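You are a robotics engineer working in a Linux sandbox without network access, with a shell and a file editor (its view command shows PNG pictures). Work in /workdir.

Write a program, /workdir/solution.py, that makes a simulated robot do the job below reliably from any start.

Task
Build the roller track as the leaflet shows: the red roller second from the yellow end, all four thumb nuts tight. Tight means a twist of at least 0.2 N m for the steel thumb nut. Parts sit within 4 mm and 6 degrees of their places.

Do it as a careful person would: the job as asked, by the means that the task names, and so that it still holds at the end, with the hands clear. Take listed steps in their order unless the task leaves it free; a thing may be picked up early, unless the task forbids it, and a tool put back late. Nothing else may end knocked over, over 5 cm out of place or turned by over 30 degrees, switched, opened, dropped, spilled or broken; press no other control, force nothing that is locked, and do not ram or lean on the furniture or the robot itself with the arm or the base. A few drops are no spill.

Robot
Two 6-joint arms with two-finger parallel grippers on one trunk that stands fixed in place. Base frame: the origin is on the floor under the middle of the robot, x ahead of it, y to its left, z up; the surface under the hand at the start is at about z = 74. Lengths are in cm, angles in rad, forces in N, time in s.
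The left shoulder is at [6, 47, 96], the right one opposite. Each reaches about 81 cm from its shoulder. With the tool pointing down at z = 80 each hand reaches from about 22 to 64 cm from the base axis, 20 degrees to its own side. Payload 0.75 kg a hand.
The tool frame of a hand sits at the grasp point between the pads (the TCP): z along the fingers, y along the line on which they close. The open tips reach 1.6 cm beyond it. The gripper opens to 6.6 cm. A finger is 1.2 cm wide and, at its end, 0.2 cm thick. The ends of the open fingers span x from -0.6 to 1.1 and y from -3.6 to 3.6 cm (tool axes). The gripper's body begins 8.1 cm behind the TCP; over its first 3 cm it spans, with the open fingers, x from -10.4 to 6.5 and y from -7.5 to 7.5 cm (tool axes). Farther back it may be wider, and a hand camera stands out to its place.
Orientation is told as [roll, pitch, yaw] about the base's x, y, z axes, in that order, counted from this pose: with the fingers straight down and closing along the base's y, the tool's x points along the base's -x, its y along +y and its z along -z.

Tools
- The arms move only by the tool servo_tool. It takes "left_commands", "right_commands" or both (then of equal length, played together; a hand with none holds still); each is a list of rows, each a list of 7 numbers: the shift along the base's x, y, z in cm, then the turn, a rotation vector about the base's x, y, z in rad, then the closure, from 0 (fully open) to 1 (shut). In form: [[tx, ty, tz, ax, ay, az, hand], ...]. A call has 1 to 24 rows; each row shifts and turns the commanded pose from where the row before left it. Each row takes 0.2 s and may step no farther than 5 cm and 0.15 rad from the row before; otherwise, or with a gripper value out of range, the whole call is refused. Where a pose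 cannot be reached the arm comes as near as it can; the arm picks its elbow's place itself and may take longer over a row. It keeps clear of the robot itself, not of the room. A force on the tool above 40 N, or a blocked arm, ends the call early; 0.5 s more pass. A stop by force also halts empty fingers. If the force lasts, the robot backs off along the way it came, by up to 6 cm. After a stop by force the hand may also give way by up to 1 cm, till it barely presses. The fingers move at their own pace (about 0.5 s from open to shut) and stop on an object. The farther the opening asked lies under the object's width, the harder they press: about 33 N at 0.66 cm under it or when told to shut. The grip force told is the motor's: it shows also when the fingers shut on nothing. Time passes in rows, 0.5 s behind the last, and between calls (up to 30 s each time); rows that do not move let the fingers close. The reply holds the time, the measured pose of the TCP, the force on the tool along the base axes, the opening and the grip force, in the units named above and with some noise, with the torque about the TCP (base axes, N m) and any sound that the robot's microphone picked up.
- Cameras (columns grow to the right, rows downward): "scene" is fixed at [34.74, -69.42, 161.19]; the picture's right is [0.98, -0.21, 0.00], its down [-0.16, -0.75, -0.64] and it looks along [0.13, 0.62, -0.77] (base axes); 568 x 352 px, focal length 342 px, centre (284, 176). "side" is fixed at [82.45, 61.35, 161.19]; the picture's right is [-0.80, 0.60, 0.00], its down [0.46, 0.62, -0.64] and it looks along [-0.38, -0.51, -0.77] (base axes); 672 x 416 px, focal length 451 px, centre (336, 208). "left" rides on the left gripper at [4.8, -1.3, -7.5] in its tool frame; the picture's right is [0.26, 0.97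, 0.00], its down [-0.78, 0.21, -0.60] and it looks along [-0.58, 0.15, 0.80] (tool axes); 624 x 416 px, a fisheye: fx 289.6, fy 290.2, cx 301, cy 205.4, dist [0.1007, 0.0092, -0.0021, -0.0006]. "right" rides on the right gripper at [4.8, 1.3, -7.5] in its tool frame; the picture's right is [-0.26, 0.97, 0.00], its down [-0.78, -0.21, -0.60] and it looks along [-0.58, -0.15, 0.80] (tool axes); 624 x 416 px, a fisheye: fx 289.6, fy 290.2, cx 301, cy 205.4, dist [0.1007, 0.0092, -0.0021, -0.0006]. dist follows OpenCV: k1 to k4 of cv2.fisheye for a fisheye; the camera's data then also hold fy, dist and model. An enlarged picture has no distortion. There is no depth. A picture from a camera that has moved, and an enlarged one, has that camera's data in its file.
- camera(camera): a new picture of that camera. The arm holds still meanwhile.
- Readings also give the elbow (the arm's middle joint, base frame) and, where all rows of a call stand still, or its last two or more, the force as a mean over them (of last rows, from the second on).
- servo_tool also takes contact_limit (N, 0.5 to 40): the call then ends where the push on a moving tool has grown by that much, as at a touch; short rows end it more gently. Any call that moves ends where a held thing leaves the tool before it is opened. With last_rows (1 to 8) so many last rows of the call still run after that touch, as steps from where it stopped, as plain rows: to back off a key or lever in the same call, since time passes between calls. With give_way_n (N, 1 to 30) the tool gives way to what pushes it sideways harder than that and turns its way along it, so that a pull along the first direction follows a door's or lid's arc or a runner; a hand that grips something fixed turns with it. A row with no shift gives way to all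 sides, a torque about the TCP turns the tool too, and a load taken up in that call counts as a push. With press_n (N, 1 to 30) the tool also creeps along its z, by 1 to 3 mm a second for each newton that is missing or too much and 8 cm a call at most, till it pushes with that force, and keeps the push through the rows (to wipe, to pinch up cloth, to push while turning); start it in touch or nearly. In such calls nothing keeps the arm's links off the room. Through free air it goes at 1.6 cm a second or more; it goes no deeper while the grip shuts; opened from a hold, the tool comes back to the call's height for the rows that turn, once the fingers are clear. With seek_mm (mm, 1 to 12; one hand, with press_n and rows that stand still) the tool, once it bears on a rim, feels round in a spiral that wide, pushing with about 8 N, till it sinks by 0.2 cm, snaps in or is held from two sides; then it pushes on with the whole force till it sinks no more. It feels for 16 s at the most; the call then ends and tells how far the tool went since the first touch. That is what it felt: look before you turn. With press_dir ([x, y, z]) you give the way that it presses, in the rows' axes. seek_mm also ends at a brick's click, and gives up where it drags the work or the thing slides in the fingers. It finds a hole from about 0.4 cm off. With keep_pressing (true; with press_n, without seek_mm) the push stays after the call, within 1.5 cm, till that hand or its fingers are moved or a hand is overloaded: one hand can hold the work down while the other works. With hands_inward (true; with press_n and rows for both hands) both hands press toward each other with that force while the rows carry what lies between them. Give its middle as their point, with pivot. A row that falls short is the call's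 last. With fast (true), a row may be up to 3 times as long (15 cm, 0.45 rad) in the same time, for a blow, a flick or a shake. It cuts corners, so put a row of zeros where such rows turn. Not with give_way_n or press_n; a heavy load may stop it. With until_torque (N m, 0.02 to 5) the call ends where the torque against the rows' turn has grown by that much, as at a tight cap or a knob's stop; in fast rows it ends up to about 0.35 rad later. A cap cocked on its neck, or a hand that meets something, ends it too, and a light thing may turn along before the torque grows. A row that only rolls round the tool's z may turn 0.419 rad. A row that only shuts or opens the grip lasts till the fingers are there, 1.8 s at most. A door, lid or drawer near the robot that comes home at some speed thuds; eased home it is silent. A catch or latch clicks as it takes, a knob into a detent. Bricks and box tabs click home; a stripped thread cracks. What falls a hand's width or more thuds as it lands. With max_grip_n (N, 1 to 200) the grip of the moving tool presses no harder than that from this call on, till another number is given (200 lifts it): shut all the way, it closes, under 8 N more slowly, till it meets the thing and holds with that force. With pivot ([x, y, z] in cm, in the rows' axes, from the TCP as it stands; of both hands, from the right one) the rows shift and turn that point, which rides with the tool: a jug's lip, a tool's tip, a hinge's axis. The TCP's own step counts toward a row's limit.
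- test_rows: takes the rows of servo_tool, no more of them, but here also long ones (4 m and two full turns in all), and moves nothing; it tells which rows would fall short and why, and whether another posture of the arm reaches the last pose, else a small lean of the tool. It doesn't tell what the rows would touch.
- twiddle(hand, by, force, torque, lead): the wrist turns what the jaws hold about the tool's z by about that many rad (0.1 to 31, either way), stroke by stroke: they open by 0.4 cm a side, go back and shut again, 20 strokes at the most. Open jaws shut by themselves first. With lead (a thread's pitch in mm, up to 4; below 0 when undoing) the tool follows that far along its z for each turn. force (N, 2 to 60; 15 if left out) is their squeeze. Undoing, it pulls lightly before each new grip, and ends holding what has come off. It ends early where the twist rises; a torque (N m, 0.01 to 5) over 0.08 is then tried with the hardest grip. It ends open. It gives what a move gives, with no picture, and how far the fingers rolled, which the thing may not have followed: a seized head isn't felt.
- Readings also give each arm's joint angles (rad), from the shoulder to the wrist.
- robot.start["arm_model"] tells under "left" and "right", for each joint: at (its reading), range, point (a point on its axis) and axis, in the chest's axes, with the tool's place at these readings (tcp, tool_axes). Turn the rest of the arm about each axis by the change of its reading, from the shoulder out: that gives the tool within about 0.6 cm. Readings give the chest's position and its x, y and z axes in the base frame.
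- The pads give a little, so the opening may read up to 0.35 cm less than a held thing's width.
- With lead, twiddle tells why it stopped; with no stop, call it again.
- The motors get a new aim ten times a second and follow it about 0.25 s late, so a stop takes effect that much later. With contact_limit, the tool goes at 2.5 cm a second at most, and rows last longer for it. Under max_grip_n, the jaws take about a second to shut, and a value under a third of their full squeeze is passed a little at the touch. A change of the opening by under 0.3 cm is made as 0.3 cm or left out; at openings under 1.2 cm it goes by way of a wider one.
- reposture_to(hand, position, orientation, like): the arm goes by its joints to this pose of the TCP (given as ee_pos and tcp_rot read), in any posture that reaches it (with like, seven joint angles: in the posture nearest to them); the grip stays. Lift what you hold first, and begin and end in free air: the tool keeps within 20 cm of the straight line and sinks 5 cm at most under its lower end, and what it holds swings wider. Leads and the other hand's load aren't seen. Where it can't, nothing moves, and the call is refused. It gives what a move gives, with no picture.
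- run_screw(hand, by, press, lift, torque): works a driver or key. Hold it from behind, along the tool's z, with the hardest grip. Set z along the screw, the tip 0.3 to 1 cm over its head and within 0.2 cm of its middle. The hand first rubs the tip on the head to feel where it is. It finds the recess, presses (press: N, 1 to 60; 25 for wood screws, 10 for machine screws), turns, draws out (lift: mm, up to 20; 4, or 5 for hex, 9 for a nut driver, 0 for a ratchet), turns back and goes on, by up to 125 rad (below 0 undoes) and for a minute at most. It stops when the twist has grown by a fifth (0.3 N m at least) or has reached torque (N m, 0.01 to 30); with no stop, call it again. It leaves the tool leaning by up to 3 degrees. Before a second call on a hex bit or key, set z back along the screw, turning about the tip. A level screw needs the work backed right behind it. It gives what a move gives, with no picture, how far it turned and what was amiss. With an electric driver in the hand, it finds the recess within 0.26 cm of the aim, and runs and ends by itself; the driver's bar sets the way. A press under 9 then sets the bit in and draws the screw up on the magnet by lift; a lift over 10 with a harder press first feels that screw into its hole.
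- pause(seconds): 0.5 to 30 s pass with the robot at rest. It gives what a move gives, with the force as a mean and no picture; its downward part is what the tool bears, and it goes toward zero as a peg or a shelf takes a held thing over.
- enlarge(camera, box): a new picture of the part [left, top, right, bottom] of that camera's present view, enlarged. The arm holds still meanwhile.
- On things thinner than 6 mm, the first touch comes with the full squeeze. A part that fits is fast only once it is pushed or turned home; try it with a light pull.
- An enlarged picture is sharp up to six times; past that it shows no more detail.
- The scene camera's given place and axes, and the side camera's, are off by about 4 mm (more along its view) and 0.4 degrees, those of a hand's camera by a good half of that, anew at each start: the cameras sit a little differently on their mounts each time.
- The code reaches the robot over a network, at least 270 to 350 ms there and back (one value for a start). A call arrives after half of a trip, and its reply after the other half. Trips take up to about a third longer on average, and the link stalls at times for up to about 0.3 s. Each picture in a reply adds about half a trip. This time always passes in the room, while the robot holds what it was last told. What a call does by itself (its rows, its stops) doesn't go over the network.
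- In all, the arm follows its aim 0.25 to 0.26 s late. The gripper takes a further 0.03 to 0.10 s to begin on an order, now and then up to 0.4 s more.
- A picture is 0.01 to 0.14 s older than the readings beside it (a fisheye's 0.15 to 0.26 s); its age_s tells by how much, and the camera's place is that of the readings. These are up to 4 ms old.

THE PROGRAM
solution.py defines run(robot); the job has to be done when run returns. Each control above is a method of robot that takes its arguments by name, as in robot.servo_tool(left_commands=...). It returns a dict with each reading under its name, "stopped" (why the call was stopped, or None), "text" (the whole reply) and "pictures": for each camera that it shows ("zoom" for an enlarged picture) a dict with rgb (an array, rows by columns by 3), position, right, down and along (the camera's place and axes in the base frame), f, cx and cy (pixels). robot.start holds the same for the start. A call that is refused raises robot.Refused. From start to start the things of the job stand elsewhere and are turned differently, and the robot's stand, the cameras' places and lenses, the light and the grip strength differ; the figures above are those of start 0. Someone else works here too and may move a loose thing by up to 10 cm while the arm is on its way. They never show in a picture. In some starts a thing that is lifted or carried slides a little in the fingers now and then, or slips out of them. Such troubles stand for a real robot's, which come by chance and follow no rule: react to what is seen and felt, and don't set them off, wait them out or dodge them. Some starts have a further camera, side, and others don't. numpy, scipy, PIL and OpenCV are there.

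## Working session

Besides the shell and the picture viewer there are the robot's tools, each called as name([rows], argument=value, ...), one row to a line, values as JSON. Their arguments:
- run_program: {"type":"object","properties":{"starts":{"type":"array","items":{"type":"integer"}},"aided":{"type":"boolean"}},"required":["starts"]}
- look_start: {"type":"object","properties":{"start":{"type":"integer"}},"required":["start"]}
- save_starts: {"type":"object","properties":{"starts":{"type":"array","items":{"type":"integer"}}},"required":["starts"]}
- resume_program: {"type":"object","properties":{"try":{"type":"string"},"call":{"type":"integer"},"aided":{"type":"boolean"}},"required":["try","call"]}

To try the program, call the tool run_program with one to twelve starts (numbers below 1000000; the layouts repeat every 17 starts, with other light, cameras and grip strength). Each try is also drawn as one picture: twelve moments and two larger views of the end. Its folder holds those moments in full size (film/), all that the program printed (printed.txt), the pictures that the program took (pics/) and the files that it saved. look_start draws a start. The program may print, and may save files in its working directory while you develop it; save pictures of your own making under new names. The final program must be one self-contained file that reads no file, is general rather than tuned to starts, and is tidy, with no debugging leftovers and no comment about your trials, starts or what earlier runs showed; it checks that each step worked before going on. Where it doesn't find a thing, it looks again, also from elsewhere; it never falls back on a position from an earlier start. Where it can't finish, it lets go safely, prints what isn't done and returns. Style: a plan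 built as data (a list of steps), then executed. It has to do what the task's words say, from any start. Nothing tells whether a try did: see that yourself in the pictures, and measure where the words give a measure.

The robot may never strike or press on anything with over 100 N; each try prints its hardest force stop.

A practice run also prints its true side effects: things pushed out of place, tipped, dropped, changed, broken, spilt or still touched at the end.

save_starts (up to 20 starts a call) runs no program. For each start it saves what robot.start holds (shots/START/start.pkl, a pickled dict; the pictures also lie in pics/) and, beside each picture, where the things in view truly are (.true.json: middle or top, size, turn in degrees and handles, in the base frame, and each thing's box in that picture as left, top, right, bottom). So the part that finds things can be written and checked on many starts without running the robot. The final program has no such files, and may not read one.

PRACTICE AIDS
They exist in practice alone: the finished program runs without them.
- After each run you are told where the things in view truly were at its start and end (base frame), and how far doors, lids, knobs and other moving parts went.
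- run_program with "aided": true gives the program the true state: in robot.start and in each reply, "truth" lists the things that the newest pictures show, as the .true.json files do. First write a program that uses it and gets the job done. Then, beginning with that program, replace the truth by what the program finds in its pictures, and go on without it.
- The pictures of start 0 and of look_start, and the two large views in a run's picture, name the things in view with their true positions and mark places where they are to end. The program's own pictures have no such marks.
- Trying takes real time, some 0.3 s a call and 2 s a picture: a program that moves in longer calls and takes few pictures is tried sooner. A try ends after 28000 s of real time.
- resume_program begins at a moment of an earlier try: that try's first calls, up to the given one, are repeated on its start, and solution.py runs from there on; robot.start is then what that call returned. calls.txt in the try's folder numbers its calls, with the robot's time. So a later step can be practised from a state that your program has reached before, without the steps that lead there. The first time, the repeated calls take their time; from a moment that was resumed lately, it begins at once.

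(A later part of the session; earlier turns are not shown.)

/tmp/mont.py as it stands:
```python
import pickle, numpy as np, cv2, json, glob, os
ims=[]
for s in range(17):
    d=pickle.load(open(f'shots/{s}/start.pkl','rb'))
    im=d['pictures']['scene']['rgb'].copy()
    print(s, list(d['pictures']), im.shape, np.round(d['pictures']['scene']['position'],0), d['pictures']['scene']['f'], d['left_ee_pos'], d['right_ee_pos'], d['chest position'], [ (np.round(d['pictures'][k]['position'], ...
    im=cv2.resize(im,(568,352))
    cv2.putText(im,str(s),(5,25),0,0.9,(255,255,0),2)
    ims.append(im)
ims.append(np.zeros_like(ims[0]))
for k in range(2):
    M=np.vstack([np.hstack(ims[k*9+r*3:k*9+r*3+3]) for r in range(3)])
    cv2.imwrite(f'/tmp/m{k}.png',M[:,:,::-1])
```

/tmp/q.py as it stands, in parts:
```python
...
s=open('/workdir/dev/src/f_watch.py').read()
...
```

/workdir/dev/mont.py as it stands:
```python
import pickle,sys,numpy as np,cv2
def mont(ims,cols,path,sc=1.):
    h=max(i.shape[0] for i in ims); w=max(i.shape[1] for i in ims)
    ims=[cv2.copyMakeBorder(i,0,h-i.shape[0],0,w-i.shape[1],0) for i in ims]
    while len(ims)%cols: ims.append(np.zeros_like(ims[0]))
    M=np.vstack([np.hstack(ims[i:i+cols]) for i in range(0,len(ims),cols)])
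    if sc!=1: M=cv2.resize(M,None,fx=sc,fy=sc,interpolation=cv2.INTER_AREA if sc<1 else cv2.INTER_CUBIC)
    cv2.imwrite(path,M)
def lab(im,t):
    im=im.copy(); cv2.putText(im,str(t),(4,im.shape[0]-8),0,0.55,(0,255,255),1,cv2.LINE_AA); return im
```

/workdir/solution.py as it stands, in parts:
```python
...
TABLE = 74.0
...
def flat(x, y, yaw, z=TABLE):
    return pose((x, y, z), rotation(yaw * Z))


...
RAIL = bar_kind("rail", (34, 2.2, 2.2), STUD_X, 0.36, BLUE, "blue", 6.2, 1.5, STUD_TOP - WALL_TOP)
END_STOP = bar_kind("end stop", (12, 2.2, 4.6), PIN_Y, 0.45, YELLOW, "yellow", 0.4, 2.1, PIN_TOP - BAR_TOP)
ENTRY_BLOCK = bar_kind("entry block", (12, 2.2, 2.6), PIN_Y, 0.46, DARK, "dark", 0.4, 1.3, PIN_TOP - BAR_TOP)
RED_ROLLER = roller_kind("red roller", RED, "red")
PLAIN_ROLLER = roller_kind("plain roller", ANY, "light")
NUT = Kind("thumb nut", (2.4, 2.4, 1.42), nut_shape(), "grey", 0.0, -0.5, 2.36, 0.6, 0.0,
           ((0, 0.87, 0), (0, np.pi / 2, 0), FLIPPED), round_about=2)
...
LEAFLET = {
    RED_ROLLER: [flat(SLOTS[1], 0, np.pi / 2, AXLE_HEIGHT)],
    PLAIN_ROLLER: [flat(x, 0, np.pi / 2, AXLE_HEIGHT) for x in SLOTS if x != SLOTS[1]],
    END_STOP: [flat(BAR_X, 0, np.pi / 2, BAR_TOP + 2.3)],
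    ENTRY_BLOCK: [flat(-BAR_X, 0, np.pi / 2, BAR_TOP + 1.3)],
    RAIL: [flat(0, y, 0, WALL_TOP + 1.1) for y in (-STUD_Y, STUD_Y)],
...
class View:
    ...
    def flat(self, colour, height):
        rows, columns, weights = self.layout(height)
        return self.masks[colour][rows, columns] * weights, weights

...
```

run_program(starts=[5003,5004,5005,5006,5007,5008,5009,5010,5011,5012,5013,5014], aided=false)

```text
start 5003: the program ran to its end; ended at 1742 s after 904 calls; force stops 0; side effects: none; picture: runs/048_start5003/film.png
truly, at the start (base frame, cm): track frame middle [53.3, -5.5, 78.0], turned -89.0 degrees; plain roller middle [48.1, 44.3, 75.5], turned 10.0 degrees; plain roller middle [56.7, 22.5, 76.1], turned -87.0 degrees; plain roller middle [59.5, -29.3, 76.1], turned -109.0 degrees; plain roller middle [57.5, -35.0, 76.1], turned -109.0 degrees; brake roller middle [57.0, 16.6, 76.1], turned -87.0 degrees; plain roller middle [55.5, -40.7, 76.1], turned -109.0 degrees; guide rail middle [33.8, -1.5, 75.1], turned 88.0 degrees; guide rail middle [39.2, -4.5, 75.1], turned -90.0 degrees; end stop middle [41.5, 21.5, 76.3], turned -164.0 degrees; entry block middle [31.9, 25.2, 75.3], turned 9.0 degrees; steel thumb nut middle [32.2, -22.1, 74.7], turned 10.0 degrees; steel thumb nut middle [31.8, -35.7, 74.7], turned -140.0 degrees; steel thumb nut middle [38.5, -24.7, 74.7], turned 175.0 degrees; steel thumb nut middle [37.5, -33.2, 74.7], turned -66.0 degrees; roller rest middle [57.5, -35.0, 74.5], turned -109.0 degrees
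truly, at the end (base frame, cm): track frame middle [38.0, -0.4, 78.0], turned -91.0 degrees; plain roller middle [38.2, 12.0, 78.2], turned 89.0 degrees; plain roller middle [38.1, 7.0, 78.2], turned -91.0 degrees; plain roller middle [38.0, 2.1, 78.2], turned -91.0 degrees; plain roller middle [38.0, -2.9, 78.2], turned -91.0 degrees; brake roller middle [37.8, -8.0, 78.2], turned -91.0 degrees; plain roller middle [37.7, -12.9, 78.2], turned -91.0 degrees; guide rail middle [46.8, -0.5, 79.9], turned 89.0 degrees; guide rail middle [29.3, -0.1, 79.9], turned -91.0 degrees; end stop middle [37.6, -16.2, 79.3], turned 89.0 degrees; entry block middle [38.4, 15.4, 78.3], turned 89.0 degrees; steel thumb nut middle [46.9, 9.4, 81.7], turned 21.0 degrees; steel thumb nut middle [29.0, -10.2, 81.7], turned -131.0 degrees; steel thumb nut middle [29.5, 9.8, 81.7], turned 119.0 degrees; steel thumb nut middle [46.4, -10.6, 81.7], turned -58.0 degrees; roller rest middle [57.5, -35.0, 74.5], turned -109.0 degrees
The roller track is built, and its four thumb nuts are tight.

start 5004: the program ran to its end; ended at 1676 s after 883 calls; force stops 0; side effects: none; picture: runs/048_start5004/film.png
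truly, at the start (base frame, cm): track frame middle [55.1, -3.3, 78.0], turned -81.0 degrees; plain roller middle [48.5, 42.4, 75.5], turned 102.0 degrees; plain roller middle [55.5, 26.0, 76.1], turned -90.0 degrees; plain roller middle [63.2, -27.6, 76.1], turned -81.0 degrees; plain roller middle [64.1, -33.6, 76.1], turned -81.0 degrees; brake roller middle [55.5, 20.0, 76.1], turned -90.0 degrees; plain roller middle [65.1, -39.5, 76.1], turned -81.0 degrees; guide rail middle [31.6, -0.1, 75.1], turned -91.0 degrees; guide rail middle [39.6, -9.9, 75.1], turned -88.0 degrees; end stop middle [43.9, 23.6, 76.3], turned 2.0 degrees; entry block middle [36.7, 26.6, 75.3], turned 148.0 degrees; steel thumb nut middle [38.6, -34.8, 74.7], turned -8.0 degrees; steel thumb nut middle [41.5, -30.5, 74.7], turned -179.0 degrees; steel thumb nut middle [33.1, -27.2, 74.7], turned -151.0 degrees; steel thumb nut middle [49.8, -45.1, 74.7], turned 17.0 degrees; roller rest middle [64.1, -33.6, 74.5], turned -81.0 degrees
truly, at the end (base frame, cm): track frame middle [38.5, -0.1, 78.0], turned -90.0 degrees; plain roller middle [38.6, 12.4, 78.2], turned 90.0 degrees; plain roller middle [38.5, 7.4, 78.2], turned -90.0 degrees; plain roller middle [38.6, 2.4, 78.2], turned -90.0 degrees; plain roller middle [38.6, -2.6, 78.2], turned -90.0 degrees; brake roller middle [38.5, -7.6, 78.2], turned -90.0 degrees; plain roller middle [38.5, -12.6, 78.2], turned -90.0 degrees; guide rail middle [47.1, -0.2, 79.9], turned -90.0 degrees; guide rail middle [29.9, 0.0, 79.9], turned -90.0 degrees; end stop middle [38.5, -15.9, 79.3], turned -90.0 degrees; entry block middle [38.5, 15.7, 78.3], turned -90.0 degrees; steel thumb nut middle [47.2, -10.1, 81.7], turned -52.0 degrees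; steel thumb nut middle [47.3, 9.9, 81.7], turned -138.0 degrees; steel thumb nut middle [29.9, 9.9, 81.7], turned -145.0 degrees; steel thumb nut middle [29.8, -10.1, 81.7], turned -4.0 degrees; roller rest middle [55.5, 26.0, 74.5], turned -90.0 degrees
lay each rail ready: the rail does not lie as it did
The roller track is built, and its four thumb nuts are tight.

start 5005: the program ran to its end; ended at 1824 s after 927 calls; force stops 0; side effects: none; picture: runs/048_start5005/film.png
truly, at the start (base frame, cm): track frame middle [54.1, 12.1, 78.0], turned -94.0 degrees; plain roller middle [62.2, 57.2, 75.5], turned -75.0 degrees; plain roller middle [49.4, 40.6, 76.1], turned -84.0 degrees; plain roller middle [58.4, -16.2, 76.1], turned -84.0 degrees; plain roller middle [59.0, -22.2, 76.1], turned -84.0 degrees; brake roller middle [49.9, 34.6, 76.1], turned -84.0 degrees; plain roller middle [59.5, -28.1, 76.1], turned -84.0 degrees; guide rail middle [27.6, 11.1, 75.1], turned -91.0 degrees; guide rail middle [37.2, 8.5, 75.1], turned -96.0 degrees; end stop middle [37.7, 37.5, 76.3], turned -4.0 degrees; entry block middle [29.5, 36.8, 75.3], turned -21.0 degrees; steel thumb nut middle [29.7, -21.6, 74.7], turned 176.0 degrees; steel thumb nut middle [36.2, -35.4, 74.7], turned 63.0 degrees; steel thumb nut middle [26.9, -12.1, 74.7], turned 78.0 degrees; steel thumb nut middle [35.2, -26.1, 74.7], turned 59.0 degrees; roller rest middle [59.0, -22.2, 74.5], turned -84.0 degrees
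truly, at the end (base frame, cm): track frame middle [34.2, 0.2, 78.0], turned -90.0 degrees; plain roller middle [34.3, 12.6, 78.2], turned -90.0 degrees; plain roller middle [34.3, 7.6, 78.2], turned -90.0 degrees; plain roller middle [34.4, 2.7, 78.2], turned -90.0 degrees; plain roller middle [34.1, -2.3, 78.2], turned -91.0 degrees; brake roller middle [34.0, -7.3, 78.2], turned -90.0 degrees; plain roller middle [34.0, -12.3, 78.2], turned -90.0 degrees; guide rail middle [25.5, 0.3, 79.9], turned -91.0 degrees; guide rail middle [42.9, 0.0, 79.9], turned -91.0 degrees; end stop middle [34.1, -15.6, 79.3], turned -91.0 degrees; entry block middle [34.3, 15.9, 78.3], turned -90.0 degrees; steel thumb nut middle [25.5, 10.2, 81.7], turned 122.0 degrees; steel thumb nut middle [42.8, -9.9, 81.7], turned 71.0 degrees; steel thumb nut middle [42.9, 10.1, 81.7], turned 176.0 degrees; steel thumb nut middle [25.4, -9.8, 81.7], turned 24.0 degrees; roller rest middle [49.3, 40.7, 74.5], turned -85.0 degrees
lay each thumb nut ready: the thumb nut is not seen in the hand
lay each thumb nut ready: the thumb nut is not seen in the hand
The roller track is built, and its four thumb nuts are tight.

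start 5006: the program ran to its end; ended at 1868 s after 968 calls; force stops 0; side effects: none; picture: runs/048_start5006/film.png
truly, at the start (base frame, cm): track frame middle [53.6, 7.6, 78.0], turned -96.0 degrees; plain roller middle [53.4, 44.7, 76.1], turned -95.0 degrees; plain roller middle [52.9, 38.7, 76.1], turned -95.0 degrees; plain roller middle [57.4, -20.0, 76.1], turned -91.0 degrees; plain roller middle [57.3, -26.0, 76.1], turned -91.0 degrees; brake roller middle [52.4, 32.7, 76.1], turned -95.0 degrees; plain roller middle [57.2, -32.0, 76.1], turned -91.0 degrees; guide rail middle [29.9, 5.1, 75.1], turned -87.0 degrees; guide rail middle [37.3, 6.4, 75.1], turned -93.0 degrees; end stop middle [34.6, 31.5, 76.3], turned 94.0 degrees; entry block middle [33.0, 43.2, 75.3], turned 159.0 degrees; steel thumb nut middle [45.1, -15.9, 74.7], turned 102.0 degrees; steel thumb nut middle [26.9, -19.5, 74.7], turned -104.0 degrees; steel thumb nut middle [37.8, -24.8, 74.7], turned -34.0 degrees; steel thumb nut middle [42.4, -34.9, 74.7], turned -48.0 degrees; roller rest middle [57.3, -26.0, 74.5], turned -91.0 degrees
truly, at the end (base frame, cm): track frame middle [33.8, 0.0, 78.0], turned -90.0 degrees; plain roller middle [33.8, 12.5, 78.2], turned -90.0 degrees; plain roller middle [34.0, 7.6, 78.2], turned -90.0 degrees; plain roller middle [34.0, 2.6, 78.2], turned -90.0 degrees; plain roller middle [33.9, -2.4, 78.2], turned -90.0 degrees; brake roller middle [33.9, -7.5, 78.2], turned -90.0 degrees; plain roller middle [33.9, -12.4, 78.2], turned -90.0 degrees; guide rail middle [42.4, 0.1, 79.9], turned -90.0 degrees; guide rail middle [25.1, 0.0, 79.9], turned -90.0 degrees; end stop middle [33.9, -15.7, 79.3],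 turned -90.0 degrees; entry block middle [33.8, 15.8, 78.3], turned -90.0 degrees; steel thumb nut middle [25.1, 10.0, 81.7], turned 99.0 degrees; steel thumb nut middle [42.5, 10.0, 81.7], turned 174.0 degrees; steel thumb nut middle [25.1, -10.0, 81.7], turned -23.0 degrees; steel thumb nut middle [42.5, -10.0, 81.7], turned -44.0 degrees; roller rest middle [52.9, 38.7, 74.5], turned -95.0 degrees
lay each thumb nut ready: a move was stopped: stopped in row 5 (left hand): the held thing left the tool; the commanded pose is now the measured one
mount entry block 1: the entry block does not lie as it did
The roller track is built, and its four thumb nuts are tight.

start 5007: the program ran to its end; ended at 1777 s after 911 calls; force stops 0; side effects: none; picture: runs/048_start5007/film.png
truly, at the start (base frame, cm): track frame middle [52.7, -0.7, 78.0], turned -94.0 degrees; plain roller middle [48.4, 38.2, 76.1], turned -69.0 degrees; plain roller middle [50.5, 32.7, 76.1], turned -69.0 degrees; plain roller middle [57.1, -24.5, 76.1], turned -83.0 degrees; plain roller middle [57.8, -30.4, 76.1], turned -83.0 degrees; brake roller middle [52.7, 27.1, 76.1], turned -69.0 degrees; plain roller middle [58.5, -36.4, 76.1], turned -83.0 degrees; guide rail middle [30.2, 0.4, 75.1], turned -94.0 degrees; guide rail middle [36.6, -0.7, 75.1], turned -85.0 degrees; end stop middle [37.2, 26.2, 76.3], turned 7.0 degrees; entry block middle [31.0, 34.2, 75.3], turned 10.0 degrees; steel thumb nut middle [39.6, -28.1, 74.7], turned -32.0 degrees; steel thumb nut middle [30.6, -38.2, 74.7], turned 141.0 degrees; steel thumb nut middle [34.5, -24.6, 74.7], turned -176.0 degrees; steel thumb nut middle [37.3, -32.8, 74.7], turned 90.0 degrees; roller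 rest middle [57.8, -30.4, 74.5], turned -83.0 degrees
truly, at the end (base frame, cm): track frame middle [33.9, 0.4, 78.0], turned -89.0 degrees; plain roller middle [33.7, 12.9, 78.2], turned -89.0 degrees; plain roller middle [33.9, 7.9, 78.2], turned -89.0 degrees; plain roller middle [33.9, 2.9, 78.2], turned -89.0 degrees; plain roller middle [34.1, -2.0, 78.2], turned -89.0 degrees; brake roller middle [33.9, -7.1, 78.2], turned -89.0 degrees; plain roller middle [34.0, -12.1, 78.2], turned -89.0 degrees; guide rail middle [42.5, 0.6, 79.9], turned -89.0 degrees; guide rail middle [25.1, 0.2, 79.9], turned -89.0 degrees; end stop middle [34.0, -15.4, 79.3], turned -89.0 degrees; entry block middle [33.6, 16.2, 78.3], turned 91.0 degrees; steel thumb nut middle [25.0, 10.3, 81.7], turned -24.0 degrees; steel thumb nut middle [42.7, -9.5, 81.7], turned 144.0 degrees; steel thumb nut middle [42.4, 10.5, 81.7], turned -134.0 degrees; steel thumb nut middle [25.3, -9.7, 81.7], turned 99.0 degrees; roller rest middle [50.6, 32.6, 74.5], turned -69.0 degrees
mount plain roller 5: a move was stopped: stopped in row 12 (left hand): the held thing left the tool; the commanded pose is now the measured one
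The roller track is built, and its four thumb nuts are tight.

start 5008: the program ran to its end; ended at 1535 s after 789 calls; force stops 0; side effects: none; picture: runs/048_start5008/film.png
truly, at the start (base frame, cm): track frame middle [49.2, -6.4, 78.0], turned -92.0 degrees; plain roller middle [52.6, 32.1, 76.1], turned -88.0 degrees; plain roller middle [52.8, 26.1, 76.1], turned -88.0 degrees; plain roller middle [51.8, -28.4, 76.1], turned -89.0 degrees; plain roller middle [51.9, -34.4, 76.1], turned -89.0 degrees; brake roller middle [53.1, 20.1, 76.1], turned -88.0 degrees; plain roller middle [56.7, -49.7, 75.5], turned 97.0 degrees; guide rail middle [29.5, -10.9, 75.1], turned -93.0 degrees; guide rail middle [35.9, -5.4, 75.1], turned -91.0 degrees; end stop middle [40.1, 36.8, 76.3], turned 170.0 degrees; entry block middle [34.6, 24.4, 75.3], turned 101.0 degrees; steel thumb nut middle [31.3, -33.7, 74.7], turned -75.0 degrees; steel thumb nut middle [41.4, -41.0, 74.7], turned 121.0 degrees; steel thumb nut middle [39.6, -31.8, 74.7], turned -66.0 degrees; steel thumb nut middle [34.2, -49.4, 74.7], turned 149.0 degrees; roller rest middle [51.9, -34.4, 74.5], turned -89.0 degrees
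truly, at the end (base frame, cm): track frame middle [33.8, -2.5, 78.0], turned -89.0 degrees; plain roller middle [33.6, 10.0, 78.2], turned -89.0 degrees; plain roller middle [33.7, 5.0, 78.2], turned -89.0 degrees; plain roller middle [33.9, 0.1, 78.2], turned -89.0 degrees; plain roller middle [33.9, -5.0, 78.2], turned -89.0 degrees; brake roller middle [33.9, -10.0, 78.2], turned -89.0 degrees; plain roller middle [34.0, -14.9, 78.2], turned 91.0 degrees; guide rail middle [42.5, -2.5, 79.9], turned -89.0 degrees; guide rail middle [25.1, -2.6, 79.9], turned 90.0 degrees; end stop middle [34.0, -18.2, 79.3], turned 91.0 degrees; entry block middle [33.6, 13.3, 78.3], turned 91.0 degrees; steel thumb nut middle [25.0, 7.4, 81.7], turned -91.0 degrees; steel thumb nut middle [25.2, -12.6, 81.7], turned 162.0 degrees; steel thumb nut middle [42.4, 7.6, 81.7], turned -29.0 degrees; steel thumb nut middle [42.6, -12.4, 81.7], turned 163.0 degrees; roller rest middle [51.9, -34.4, 74.5], turned -89.0 degrees
The roller track is built, and its four thumb nuts are tight.

start 5009: the program ran to its end; ended at 1759 s after 899 calls; force stops 0; side effects: none; picture: runs/048_start5009/film.png
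truly, at the start (base frame, cm): track frame middle [57.6, 6.3, 78.0], turned -86.0 degrees; plain roller middle [57.4, 55.7, 75.5], turned -129.0 degrees; plain roller middle [60.7, 36.2, 76.1], turned -87.0 degrees; plain roller middle [64.2, -21.5, 76.1], turned -112.0 degrees; plain roller middle [62.0, -27.1, 76.1], turned -112.0 degrees; brake roller middle [61.0, 30.2, 76.1], turned -87.0 degrees; plain roller middle [59.8, -32.7, 76.1], turned -112.0 degrees; guide rail middle [32.3, 7.6, 75.1], turned -85.0 degrees; guide rail middle [38.5, 6.4, 75.1], turned -91.0 degrees; end stop middle [41.4, 33.2, 76.3], turned 6.0 degrees; entry block middle [43.9, 49.6, 75.3], turned -160.0 degrees; steel thumb nut middle [46.5, -16.3, 74.7], turned -37.0 degrees; steel thumb nut middle [46.9, -23.8, 74.7], turned -129.0 degrees; steel thumb nut middle [35.3, -29.4, 74.7], turned -170.0 degrees; steel thumb nut middle [47.6, -29.1, 74.7], turned -68.0 degrees; roller rest middle [62.0, -27.1, 74.5], turned -112.0 degrees
truly, at the end (base frame, cm): track frame middle [39.0, -0.3, 78.0], turned -90.0 degrees; plain roller middle [39.1, 12.2, 78.2], turned -90.0 degrees; plain roller middle [39.1, 7.2, 78.2], turned -90.0 degrees; plain roller middle [39.0, 2.2, 78.2], turned -90.0 degrees; plain roller middle [39.0, -2.8, 78.2], turned -90.0 degrees; brake roller middle [38.9, -7.8, 78.2], turned -90.0 degrees; plain roller middle [38.9, -12.7, 78.2], turned -90.0 degrees; guide rail middle [47.8, -0.3, 79.9], turned 90.0 degrees; guide rail middle [30.4, -0.2, 79.9], turned -90.0 degrees; end stop middle [39.0, -16.0, 79.3], turned -90.0 degrees; entry block middle [39.1, 15.5, 78.3], turned -90.0 degrees; steel thumb nut middle [30.4, 9.8, 81.7], turned -58.0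 degrees; steel thumb nut middle [47.8, 9.7, 81.7], turned -151.0 degrees; steel thumb nut middle [30.3, -10.2, 81.7], turned -160.0 degrees; steel thumb nut middle [47.7, -10.3, 81.7], turned -102.0 degrees; roller rest middle [60.7, 36.2, 74.5], turned -87.0 degrees
lay each rail ready: the rail does not lie as it did
lay each rail ready: a move was stopped: stopped in row 6 (right hand): the held thing left the tool; the commanded pose is now the measured one
The roller track is built, and its four thumb nuts are tight.

start 5010: the program ran to its end; ended at 1556 s after 787 calls; force stops 0; side effects: none; picture: runs/048_start5010/film.png
truly, at the start (base frame, cm): track frame middle [49.6, 0.6, 78.0], turned -96.0 degrees; plain roller middle [52.0, 35.3, 76.1], turned -95.0 degrees; plain roller middle [51.5, 29.3, 76.1], turned -95.0 degrees; plain roller middle [54.3, -23.9, 76.1], turned -73.0 degrees; plain roller middle [56.0, -29.7, 76.1], turned -73.0 degrees; brake roller middle [51.0, 23.4, 76.1], turned -95.0 degrees; plain roller middle [57.8, -35.4, 76.1], turned -73.0 degrees; guide rail middle [27.9, 1.3, 75.1], turned -84.0 degrees; guide rail middle [34.5, -0.4, 75.1], turned -93.0 degrees; end stop middle [34.1, 32.1, 76.3], turned 95.0 degrees; entry block middle [38.4, 45.8, 75.3], turned 81.0 degrees; steel thumb nut middle [29.2, -20.8, 74.7], turned -84.0 degrees; steel thumb nut middle [40.1, -37.4, 74.7], turned 30.0 degrees; steel thumb nut middle [28.1, -30.7, 74.7], turned -152.0 degrees; steel thumb nut middle [51.4, -47.7, 74.7], turned 170.0 degrees; roller rest middle [56.0, -29.7, 74.5], turned -73.0 degrees
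truly, at the end (base frame, cm): track frame middle [34.0, 0.3, 78.0], turned -90.0 degrees; plain roller middle [33.8, 12.7, 78.2], turned -90.0 degrees; plain roller middle [34.1, 7.7, 78.2], turned -90.0 degrees; plain roller middle [33.9, 2.8, 78.2], turned -90.0 degrees; plain roller middle [34.1, -2.2, 78.2], turned -90.0 degrees; brake roller middle [34.0, -7.3, 78.2], turned -90.0 degrees; plain roller middle [34.0, -12.2, 78.2], turned -90.0 degrees; guide rail middle [42.8, 0.2, 79.9], turned -90.0 degrees; guide rail middle [25.3, 0.2, 79.9], turned -90.0 degrees; end stop middle [34.0, -15.5, 79.3], turned -90.0 degrees; entry block middle [34.0, 16.0, 78.3], turned 90.0 degrees; steel thumb nut middle [25.3, 10.2, 81.7], turned -102.0 degrees; steel thumb nut middle [25.3, -9.8, 81.7], turned 38.0 degrees; steel thumb nut middle [42.7, 10.3, 81.7], turned -111.0 degrees; steel thumb nut middle [42.7, -9.7, 81.7], turned -153.0 degrees; roller rest middle [51.5, 29.3, 74.5], turned -95.0 degrees
The roller track is built, and its four thumb nuts are tight.

start 5011: the program ran to its end; ended at 1530 s after 816 calls; force stops 0; side effects: none; picture: runs/048_start5011/film.png
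truly, at the start (base frame, cm): track frame middle [58.7, 5.3, 78.0], turned -97.0 degrees; plain roller middle [50.4, 40.9, 76.1], turned -87.0 degrees; plain roller middle [50.7, 34.9, 76.1], turned -87.0 degrees; plain roller middle [53.3, -19.1, 76.1], turned -85.0 degrees; plain roller middle [53.8, -25.0, 76.1], turned -85.0 degrees; brake roller middle [51.0, 28.9, 76.1], turned -87.0 degrees; plain roller middle [54.3, -31.0, 76.1], turned -85.0 degrees; guide rail middle [31.2, 8.3, 75.1], turned -92.0 degrees; guide rail middle [38.7, 7.3, 75.1], turned -96.0 degrees; end stop middle [34.4, 34.5, 76.3], turned 46.0 degrees; entry block middle [68.2, 40.6, 75.3], turned -55.0 degrees; steel thumb nut middle [37.5, -13.8, 74.7], turned 36.0 degrees; steel thumb nut middle [33.1, -22.1, 74.7], turned 52.0 degrees; steel thumb nut middle [40.6, -23.3, 74.7], turned -158.0 degrees; steel thumb nut middle [53.3, -39.0, 74.7], turned 150.0 degrees; roller rest middle [53.8, -25.0, 74.5], turned -85.0 degrees
truly, at the end (base frame, cm): track frame middle [38.7, 1.7, 78.0], turned -90.0 degrees; plain roller middle [38.7, 14.2, 78.2], turned -90.0 degrees; plain roller middle [38.9, 9.2, 78.2], turned -90.0 degrees; plain roller middle [38.7, 4.2, 78.2], turned -90.0 degrees; plain roller middle [38.9, -0.7, 78.2], turned -90.0 degrees; brake roller middle [38.7, -5.8, 78.2], turned -90.0 degrees; plain roller middle [38.7, -10.7, 78.2], turned -90.0 degrees; guide rail middle [47.5, 1.6, 79.9], turned -90.0 degrees; guide rail middle [30.0, 1.8, 79.9], turned -90.0 degrees; end stop middle [38.7, -14.1, 79.3], turned -90.0 degrees; entry block middle [38.8, 17.5, 78.3], turned -90.0 degrees; steel thumb nut middle [30.0, 11.7, 81.7], turned 107.0 degrees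; steel thumb nut middle [47.4, 11.7, 81.7], turned 69.0 degrees; steel thumb nut middle [30.0, -8.3, 81.7], turned 152.0 degrees; steel thumb nut middle [47.4, -8.3, 81.7], turned 159.0 degrees; roller rest middle [50.6, 34.9, 74.5], turned -88.0 degrees
mount thumb nut 2: the thumb nut does not lie as it did
The roller track is built, and its four thumb nuts are tight.

start 5012: the program ran to its end; ended at 1676 s after 875 calls; force stops 0; side effects: none; picture: runs/048_start5012/film.png
truly, at the start (base frame, cm): track frame middle [59.4, 7.3, 78.0], turned -89.0 degrees; plain roller middle [61.2, 52.3, 75.5], turned -102.0 degrees; plain roller middle [57.2, 36.0, 76.1], turned -93.0 degrees; plain roller middle [58.4, -15.2, 76.1], turned -93.0 degrees; plain roller middle [58.0, -21.2, 76.1], turned -93.0 degrees; brake roller middle [56.9, 30.1, 76.1], turned -93.0 degrees; plain roller middle [57.7, -27.2, 76.1], turned -93.0 degrees; guide rail middle [33.8, 4.0, 75.1], turned -90.0 degrees; guide rail middle [44.6, 4.2, 75.1], turned -95.0 degrees; end stop middle [40.4, 33.2, 76.3], turned 174.0 degrees; entry block middle [32.9, 40.8, 75.3], turned -24.0 degrees; steel thumb nut middle [34.3, -20.9, 74.7], turned 169.0 degrees; steel thumb nut middle [47.1, -33.6, 74.7], turned -50.0 degrees; steel thumb nut middle [43.8, -22.4, 74.7], turned -30.0 degrees; steel thumb nut middle [57.9, -37.0, 74.7], turned -167.0 degrees; roller rest middle [57.2, 36.0, 74.5], turned -93.0 degrees
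truly, at the end (base frame, cm): track frame middle [38.1, 0.4, 78.0], turned -89.0 degrees; plain roller middle [37.9, 12.8, 78.2], turned -89.0 degrees; plain roller middle [38.0, 7.8, 78.2], turned -89.0 degrees; plain roller middle [38.2, 2.9, 78.2], turned -89.0 degrees; plain roller middle [38.2, -2.1, 78.2], turned -89.0 degrees; brake roller middle [38.3, -7.2, 78.2], turned -89.0 degrees; plain roller middle [38.3, -12.1, 78.2], turned -89.0 degrees; guide rail middle [29.4, 0.2, 79.9], turned -89.0 degrees; guide rail middle [46.9, 0.4, 79.9], turned -89.0 degrees; end stop middle [38.3, -15.4, 79.3], turned 90.0 degrees; entry block middle [37.9, 16.1, 78.3], turned -89.0 degrees; steel thumb nut middle [29.2, 10.3, 81.7], turned 144.0 degrees; steel thumb nut middle [46.9, -9.5, 81.7], turned -129.0 degrees; steel thumb nut middle [46.6, 10.5, 81.7], turned 9.0 degrees; steel thumb nut middle [29.5, -9.7, 81.7], turned -128.0 degrees; roller rest middle [57.2, 36.0, 74.5], turned -93.0 degrees
lay each rail ready: the rail does not lie as it did
The roller track is built, and its four thumb nuts are tight.

start 5013: the program ran to its end; ended at 1645 s after 838 calls; force stops 0; side effects: none; picture: runs/048_start5013/film.png
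truly, at the start (base frame, cm): track frame middle [51.0, 0.0, 78.0], turned -92.0 degrees; plain roller middle [54.7, 39.6, 76.1], turned -105.0 degrees; plain roller middle [53.2, 33.8, 76.1], turned -105.0 degrees; plain roller middle [55.6, -23.3, 76.1], turned -91.0 degrees; plain roller middle [55.5, -29.3, 76.1], turned -91.0 degrees; brake roller middle [51.6, 28.0, 76.1], turned -105.0 degrees; plain roller middle [55.4, -35.3, 76.1], turned -91.0 degrees; guide rail middle [29.1, 1.9, 75.1], turned -90.0 degrees; guide rail middle [35.6, 2.5, 75.1], turned -93.0 degrees; end stop middle [33.8, 44.5, 76.3], turned 28.0 degrees; entry block middle [35.6, 29.1, 75.3], turned 164.0 degrees; steel thumb nut middle [32.4, -26.7, 74.7], turned 127.0 degrees; steel thumb nut middle [44.5, -46.4, 74.7], turned 106.0 degrees; steel thumb nut middle [37.2, -19.4, 74.7], turned -77.0 degrees; steel thumb nut middle [40.2, -30.0, 74.7], turned -122.0 degrees; roller rest middle [55.5, -29.3, 74.5], turned -91.0 degrees
truly, at the end (base frame, cm): track frame middle [33.9, 0.2, 78.0], turned -90.0 degrees; plain roller middle [34.1, 12.6, 78.2], turned -90.0 degrees; plain roller middle [34.0, 7.7, 78.2], turned -90.0 degrees; plain roller middle [33.9, 2.7, 78.2], turned -90.0 degrees; plain roller middle [33.9, -2.3, 78.2], turned -90.0 degrees; brake roller middle [34.0, -7.4, 78.2], turned -90.0 degrees; plain roller middle [33.9, -12.3, 78.2], turned -90.0 degrees; guide rail middle [42.6, 0.1, 79.9], turned -90.0 degrees; guide rail middle [25.2, 0.1, 79.9], turned -90.0 degrees; end stop middle [33.8, -15.6, 79.3], turned -90.0 degrees; entry block middle [34.0, 15.9, 78.3], turned -91.0 degrees; steel thumb nut middle [42.6, 10.1, 81.7], turned 84.0 degrees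; steel thumb nut middle [42.5, -9.9, 81.7], turned 113.0 degrees; steel thumb nut middle [25.2, 10.2, 81.7], turned -84.0 degrees; steel thumb nut middle [25.1, -9.8, 81.7], turned -115.0 degrees; roller rest middle [53.2, 33.9, 74.5], turned -105.0 degrees
The roller track is built, and its four thumb nuts are tight.

start 5014: the program ran to its end; ended at 2021 s after 1051 calls; force stops 0; side effects: none; picture: runs/048_start5014/film.png
truly, at the start (base frame, cm): track frame middle [52.6, 2.0, 78.0], turned -87.0 degrees; plain roller middle [53.7, 37.0, 76.1], turned -101.0 degrees; plain roller middle [52.6, 31.1, 76.1], turned -101.0 degrees; plain roller middle [57.7, -28.3, 76.1], turned -129.0 degrees; plain roller middle [53.9, -33.0, 76.1], turned -129.0 degrees; brake roller middle [51.5, 25.3, 76.1], turned -101.0 degrees; plain roller middle [50.1, -37.7, 76.1], turned -129.0 degrees; guide rail middle [30.4, 4.5, 75.1], turned -90.0 degrees; guide rail middle [34.5, -11.0, 75.1], turned -91.0 degrees; end stop middle [37.5, 35.6, 76.3], turned 178.0 degrees; entry block middle [31.2, 34.2, 75.3], turned -14.0 degrees; steel thumb nut middle [34.5, -32.8, 74.7], turned -25.0 degrees; steel thumb nut middle [28.0, -30.4, 74.7], turned 85.0 degrees; steel thumb nut middle [28.2, -20.5, 74.7], turned -16.0 degrees; steel thumb nut middle [34.5, -42.4, 74.7], turned 148.0 degrees; roller rest middle [53.9, -33.0, 74.5], turned -129.0 degrees
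truly, at the end (base frame, cm): track frame middle [33.9, 0.0, 78.0], turned -90.0 degrees; plain roller middle [33.9, 12.5, 78.2], turned -90.0 degrees; plain roller middle [33.9, 7.4, 78.2], turned -90.0 degrees; plain roller middle [33.9, 2.5, 78.2], turned -90.0 degrees; plain roller middle [33.9, -2.5, 78.2], turned -90.0 degrees; brake roller middle [34.0, -7.6, 78.2], turned -90.0 degrees; plain roller middle [33.9, -12.5, 78.2], turned -90.0 degrees; guide rail middle [42.6, -0.1, 79.9], turned -90.0 degrees; guide rail middle [25.3, -0.1, 79.9], turned -90.0 degrees; end stop middle [33.8, -15.8, 79.3], turned 89.0 degrees; entry block middle [34.0, 15.7, 78.3], turned 90.0 degrees; steel thumb nut middle [42.5, -10.1, 81.7], turned -48.0 degrees; steel thumb nut middle [42.6, 9.9, 81.7], turned 147.0 degrees; steel thumb nut middle [25.2, 10.0, 81.7], turned -35.0 degrees; steel thumb nut middle [25.1, -10.0, 81.7], turned 128.0 degrees; roller rest middle [52.6, 31.1, 74.5], turned -101.0 degrees
lay each thumb nut ready: a move was stopped: stopped in row 10 (right hand): the held thing left the tool; the commanded pose is now the measured one
lay each thumb nut ready: the thumb nut does not lie as it did
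set upright what has tipped over: a move was stopped: stopped in row 8 (right hand): the held thing left the tool; the commanded pose is now the measured one
lay each thumb nut ready: the thumb nut does not lie as it did
mount rail 2: a move was stopped: stopped in row 7 (right hand): the held thing left the tool; the commanded pose is now the measured one
The roller track is built, and its four thumb nuts are tight.
```

```bash
cd /workdir/dev; cat > z29.py <<'E'
from ld import *
# frame x y yaw | rollers (5th is red) | rails | end stop | entry block | nuts ; true end places as reported
D="""5003 38.0 -0.4 -91 38.2 12.0 38.1 7.0 38.0 2.1 38.0 -2.9 37.8 -8.0 37.7 -12.9 46.8 -0.5 29.3 -0.1 37.6 -16.2 38.4 15.4 46.9 9.4 29.0 -10.2 29.5 9.8 46.4 -10.6
5004 38.5 -0.1 -90 38.6 12.4 38.5 7.4 38.6 2.4 38.6 -2.6 38.5 -7.6 38.5 -12.6 47.1 -0.2 29.9 0.0 38.5 -15.9 38.5 15.7 47.2 -10.1 47.3 9.9 29.9 9.9 29.8 -10.1
5005 34.2 0.2 -90 34.3 12.6 34.3 7.6 34.4 2.7 34.1 -2.3 34.0 -7.3 34.0 -12.3 25.5 0.3 42.9 0.0 34.1 -15.6 34.3 15.9 25.5 10.2 42.8 -9.9 42.9 10.1 25.4 -9.8
5006 33.8 0.0 -90 33.8 12.5 34.0 7.6 34.0 2.6 33.9 -2.4 33.9 -7.5 33.9 -12.4 42.4 0.1 25.1 0.0 33.9 -15.7 33.8 15.8 25.1 10.0 42.5 10.0 25.1 -10.0 42.5 -10.0
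5007 33.9 0.4 -89 33.7 12.9 33.9 7.9 33.9 2.9 34.1 -2.0 33.9 -7.1 34.0 -12.1 42.5 0.6 25.1 0.2 34.0 -15.4 33.6 16.2 25.0 10.3 42.7 -9.5 42.4 10.5 25.3 -9.7
5008 33.8 -2.5 -89 33.6 10.0 33.7 5.0 33.9 0.1 33.9 -5.0 33.9 -10.0 34.0 -14.9 42.5 -2.5 25.1 -2.6 34.0 -18.2 33.6 13.3 25.0 7.4 25.2 -12.6 42.4 7.6 42.6 -12.4
5009 39.0 -0.3 -90 39.1 12.2 39.1 7.2 39.0 2.2 39.0 -2.8 38.9 -7.8 38.9 -12.7 47.8 -0.3 30.4 -0.2 39.0 -16.0 39.1 15.5 30.4 9.8 47.8 9.7 30.3 -10.2 47.7 -10.3
5010 34.0 0.3 -90 33.8 12.7 34.1 7.7 33.9 2.8 34.1 -2.2 34.0 -7.3 34.0 -12.2 42.8 0.2 25.3 0.2 34.0 -15.5 34.0 16.0 25.3 10.2 25.3 -9.8 42.7 10.3 42.7 -9.7
5011 38.7 1.7 -90 38.7 14.2 38.9 9.2 38.7 4.2 38.9 -0.7 38.7 -5.8 38.7 -10.7 47.5 1.6 30.0 1.8 38.7 -14.1 38.8 17.5 30.0 11.7 47.4 11.7 30.0 -8.3 47.4 -8.3
5012 38.1 0.4 -89 37.9 12.8 38.0 7.8 38.2 2.9 38.2 -2.1 38.3 -7.2 38.3 -12.1 29.4 0.2 46.9 0.4 38.3 -15.4 37.9 16.1 29.2 10.3 46.9 -9.5 46.6 10.5 29.5 -9.7
5013 33.9 0.2 -90 34.1 12.6 34.0 7.7 33.9 2.7 33.9 -2.3 34.0 -7.4 33.9 -12.3 42.6 0.1 25.2 0.1 33.8 -15.6 34.0 15.9 42.6 10.1 42.5 -9.9 25.2 10.2 25.1 -9.8
5014 33.9 0.0 -90 33.9 12.5 33.9 7.4 33.9 2.5 33.9 -2.5 34.0 -7.6 33.9 -12.5 42.6 -0.1 25.3 -0.1 33.8 -15.8 34.0 15.7 42.5 -10.1 42.6 9.9 25.2 10.0 25.1 -10.0"""
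K=[PLAIN_ROLLER]*4+[RED_ROLLER,PLAIN_ROLLER,RAIL,RAIL,END_STOP,ENTRY_BLOCK]+[NUT]*4
print({k.name:round(float(TABLE+s[0][2,3]),2) for k,s in LEAFLET.items()})
for l in D.split('\n'):
    v=np.array(l.split(),float); F=flat(v[1],v[2],np.radians(v[3]))
    print(int(v[0]),'worst mm %.1f'%(10*max(min(np.linalg.norm((F@s)[:2,3]-p) for s in LEAFLET[k]) for k,p in zip(K,v[4:].reshape(-1,2)))))
ims=[cv2.resize(cv2.imread(sorted(glob.glob(f'/workdir/runs/048_start{n}/film/*.png'))[-1]),(440,274),interpolation=cv2.INTER_AREA) for n in range(5003,5015)]
cv2.imwrite('/tmp/v.png',np.vstack([np.hstack(ims[i:i+3]) for i in range(0,12,3)]))
E
python z29.py; cmp ../solution.py old/final5.py && cmp ../solution.py ../runs/048_start5014/solution.py && echo same; grep -nE "open\(|pickle|truth|report|imwrite|start [0-9]|trial|TODO" ../solution.py; grep -n "print(" ../solution.py; head -8 ../solution.py
```

```text
{'red roller': 78.15, 'plain roller': 78.15, 'end stop': 79.3, 'entry block': 78.3, 'rail': 79.9, 'thumb nut': 81.71}
5003 worst mm 1.5
5004 worst mm 1.4
5005 worst mm 2.0
5006 worst mm 2.2
5007 worst mm 1.9
5008 worst mm 1.8
5009 worst mm 1.4
5010 worst mm 2.2
5011 worst mm 2.2
5012 worst mm 1.8
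5013 worst mm 2.2
5014 worst mm 1.4
same
970:def footprint(placed, length, width):
1054:        paint(movable, footprint(self.calibration.frame(), 2 * FRAME_LENGTH, 2 * FRAME_OUTER), 1)
1058:            paint(near if on_rest else movable, footprint(self.place_of(part), *part.kind.size[:2]), 1)
1074:        blocks = [(TABLE + WALL_TOP, footprint(frame @ pose(side * STUD_Y * Y), 34, 2.3)) for side in (-1, 1)]
1075:        blocks += [(TABLE + PIN_TOP, footprint(frame @ pose((x, y, 0)), 1, 1))
1077:        blocks += [(TABLE + BAR_TOP, footprint(frame @ pose(x * X), 2.4, 15)) for x in (-BAR_X, BAR_X)]
1078:        blocks += [(TABLE + STUD_TOP, footprint(frame @ pose((x, y, 0)), 0.9, 0.9))
1083:                blocks += [(placed[2, 3] + up * height, footprint(placed, long * length, wide * width)) for
1097:                paint(cells, footprint(roller.placed, *roller.kind.size[:2]), 1)
1222:        paint(taken, footprint(self.calibration.frame(), 2 * FRAME_LENGTH, 2 * FRAME_OUTER), 1)
1225:                paint(taken, footprint(other.placed, other.kind.size[0] + 1, other.kind.size[1] + 2.5), 1)
1250:        corners = np.c_[footprint(np.eye(4), 2 * FRAME_LENGTH, 2 * FRAME_OUTER), np.zeros(4)]
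1372:        paint(scores, footprint(guess, 1.3 * length + 0.5, width + 1.3), 0)
1758:                    paint(free, footprint(placed, length + 1, width + 1.6), 0)
1784:        paint(near, footprint(self.calibration.frame(), 2 * FRAME_LENGTH + length, 2 * FRAME_OUTER + length), 1)
1787:                paint(near, footprint(self.bench.place_of(part), length, width + 1), 0)
1798:        paint(table, footprint(frame, 2 * FRAME_LENGTH + 1.5, 2 * FRAME_OUTER + 1.5), 0)
1799:        paint(rollers, footprint(frame, 2 * BAR_X - 4, 2 * FRAME_INNER - 1.5), 1)
1801:            paint(rails, footprint(frame @ pose(y * Y), 2 * STUD_X - 5, RAIL.size[1]), 1)
1831:            rim = carry(in_camera, np.c_[footprint(np.eye(4), *kind.size[:2]), np.zeros(4)])
1853:        paint(free, footprint(frame, 2 * FRAME_LENGTH + 1.5, 2 * FRAME_OUTER + 1.5), 0)
2311:                print(f"{step.title}: {trouble}")
2336:        print("The roller track is built, and its four thumb nuts are tight.")
2338:        print("Not done: " + "; ".join(step.title for step in plan[plan.index(failed):] if not step.done()))
"""Builds the roller track of the leaflet with two soft arms.

Every part is found, gripped and set in by fitting its known shape to the pictures of the hand cameras.
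The far side of the frame lies beyond the reach of an upright hand, so the rails are first laid aside,
parts are passed to the hand that needs them, and the frame is drawn to the front of the table.
Lengths are in cm, angles in rad, and a pose is a 4 x 4 matrix.
"""
import heapq
```

View /tmp/v.png

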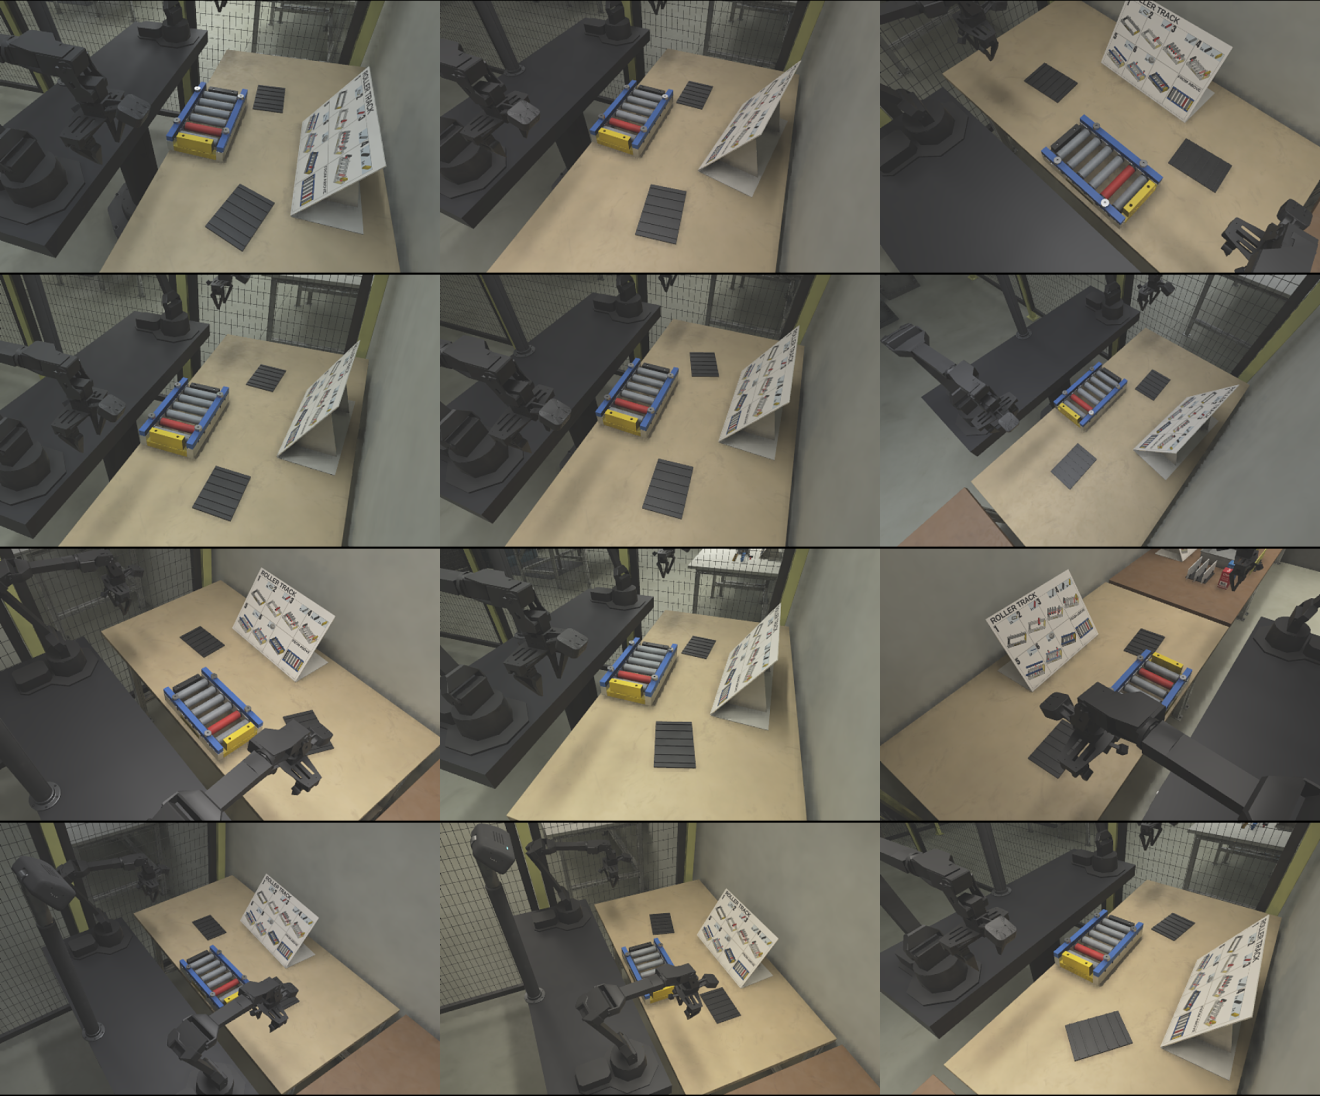

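```bash
cd /workdir && cmp solution.py dev/old/final5.py && echo identical && python3 -c "import ast;ast.parse(open('solution.py').read());print('parses')" && wc -l solution.py && (grep -nE "open\(|imread|imwrite|pickle|truth|np\.load|np\.save" solution.py || echo "no file access, no truth")
```

```text
identical
parses
2338 solution.py
no file access, no truth
```

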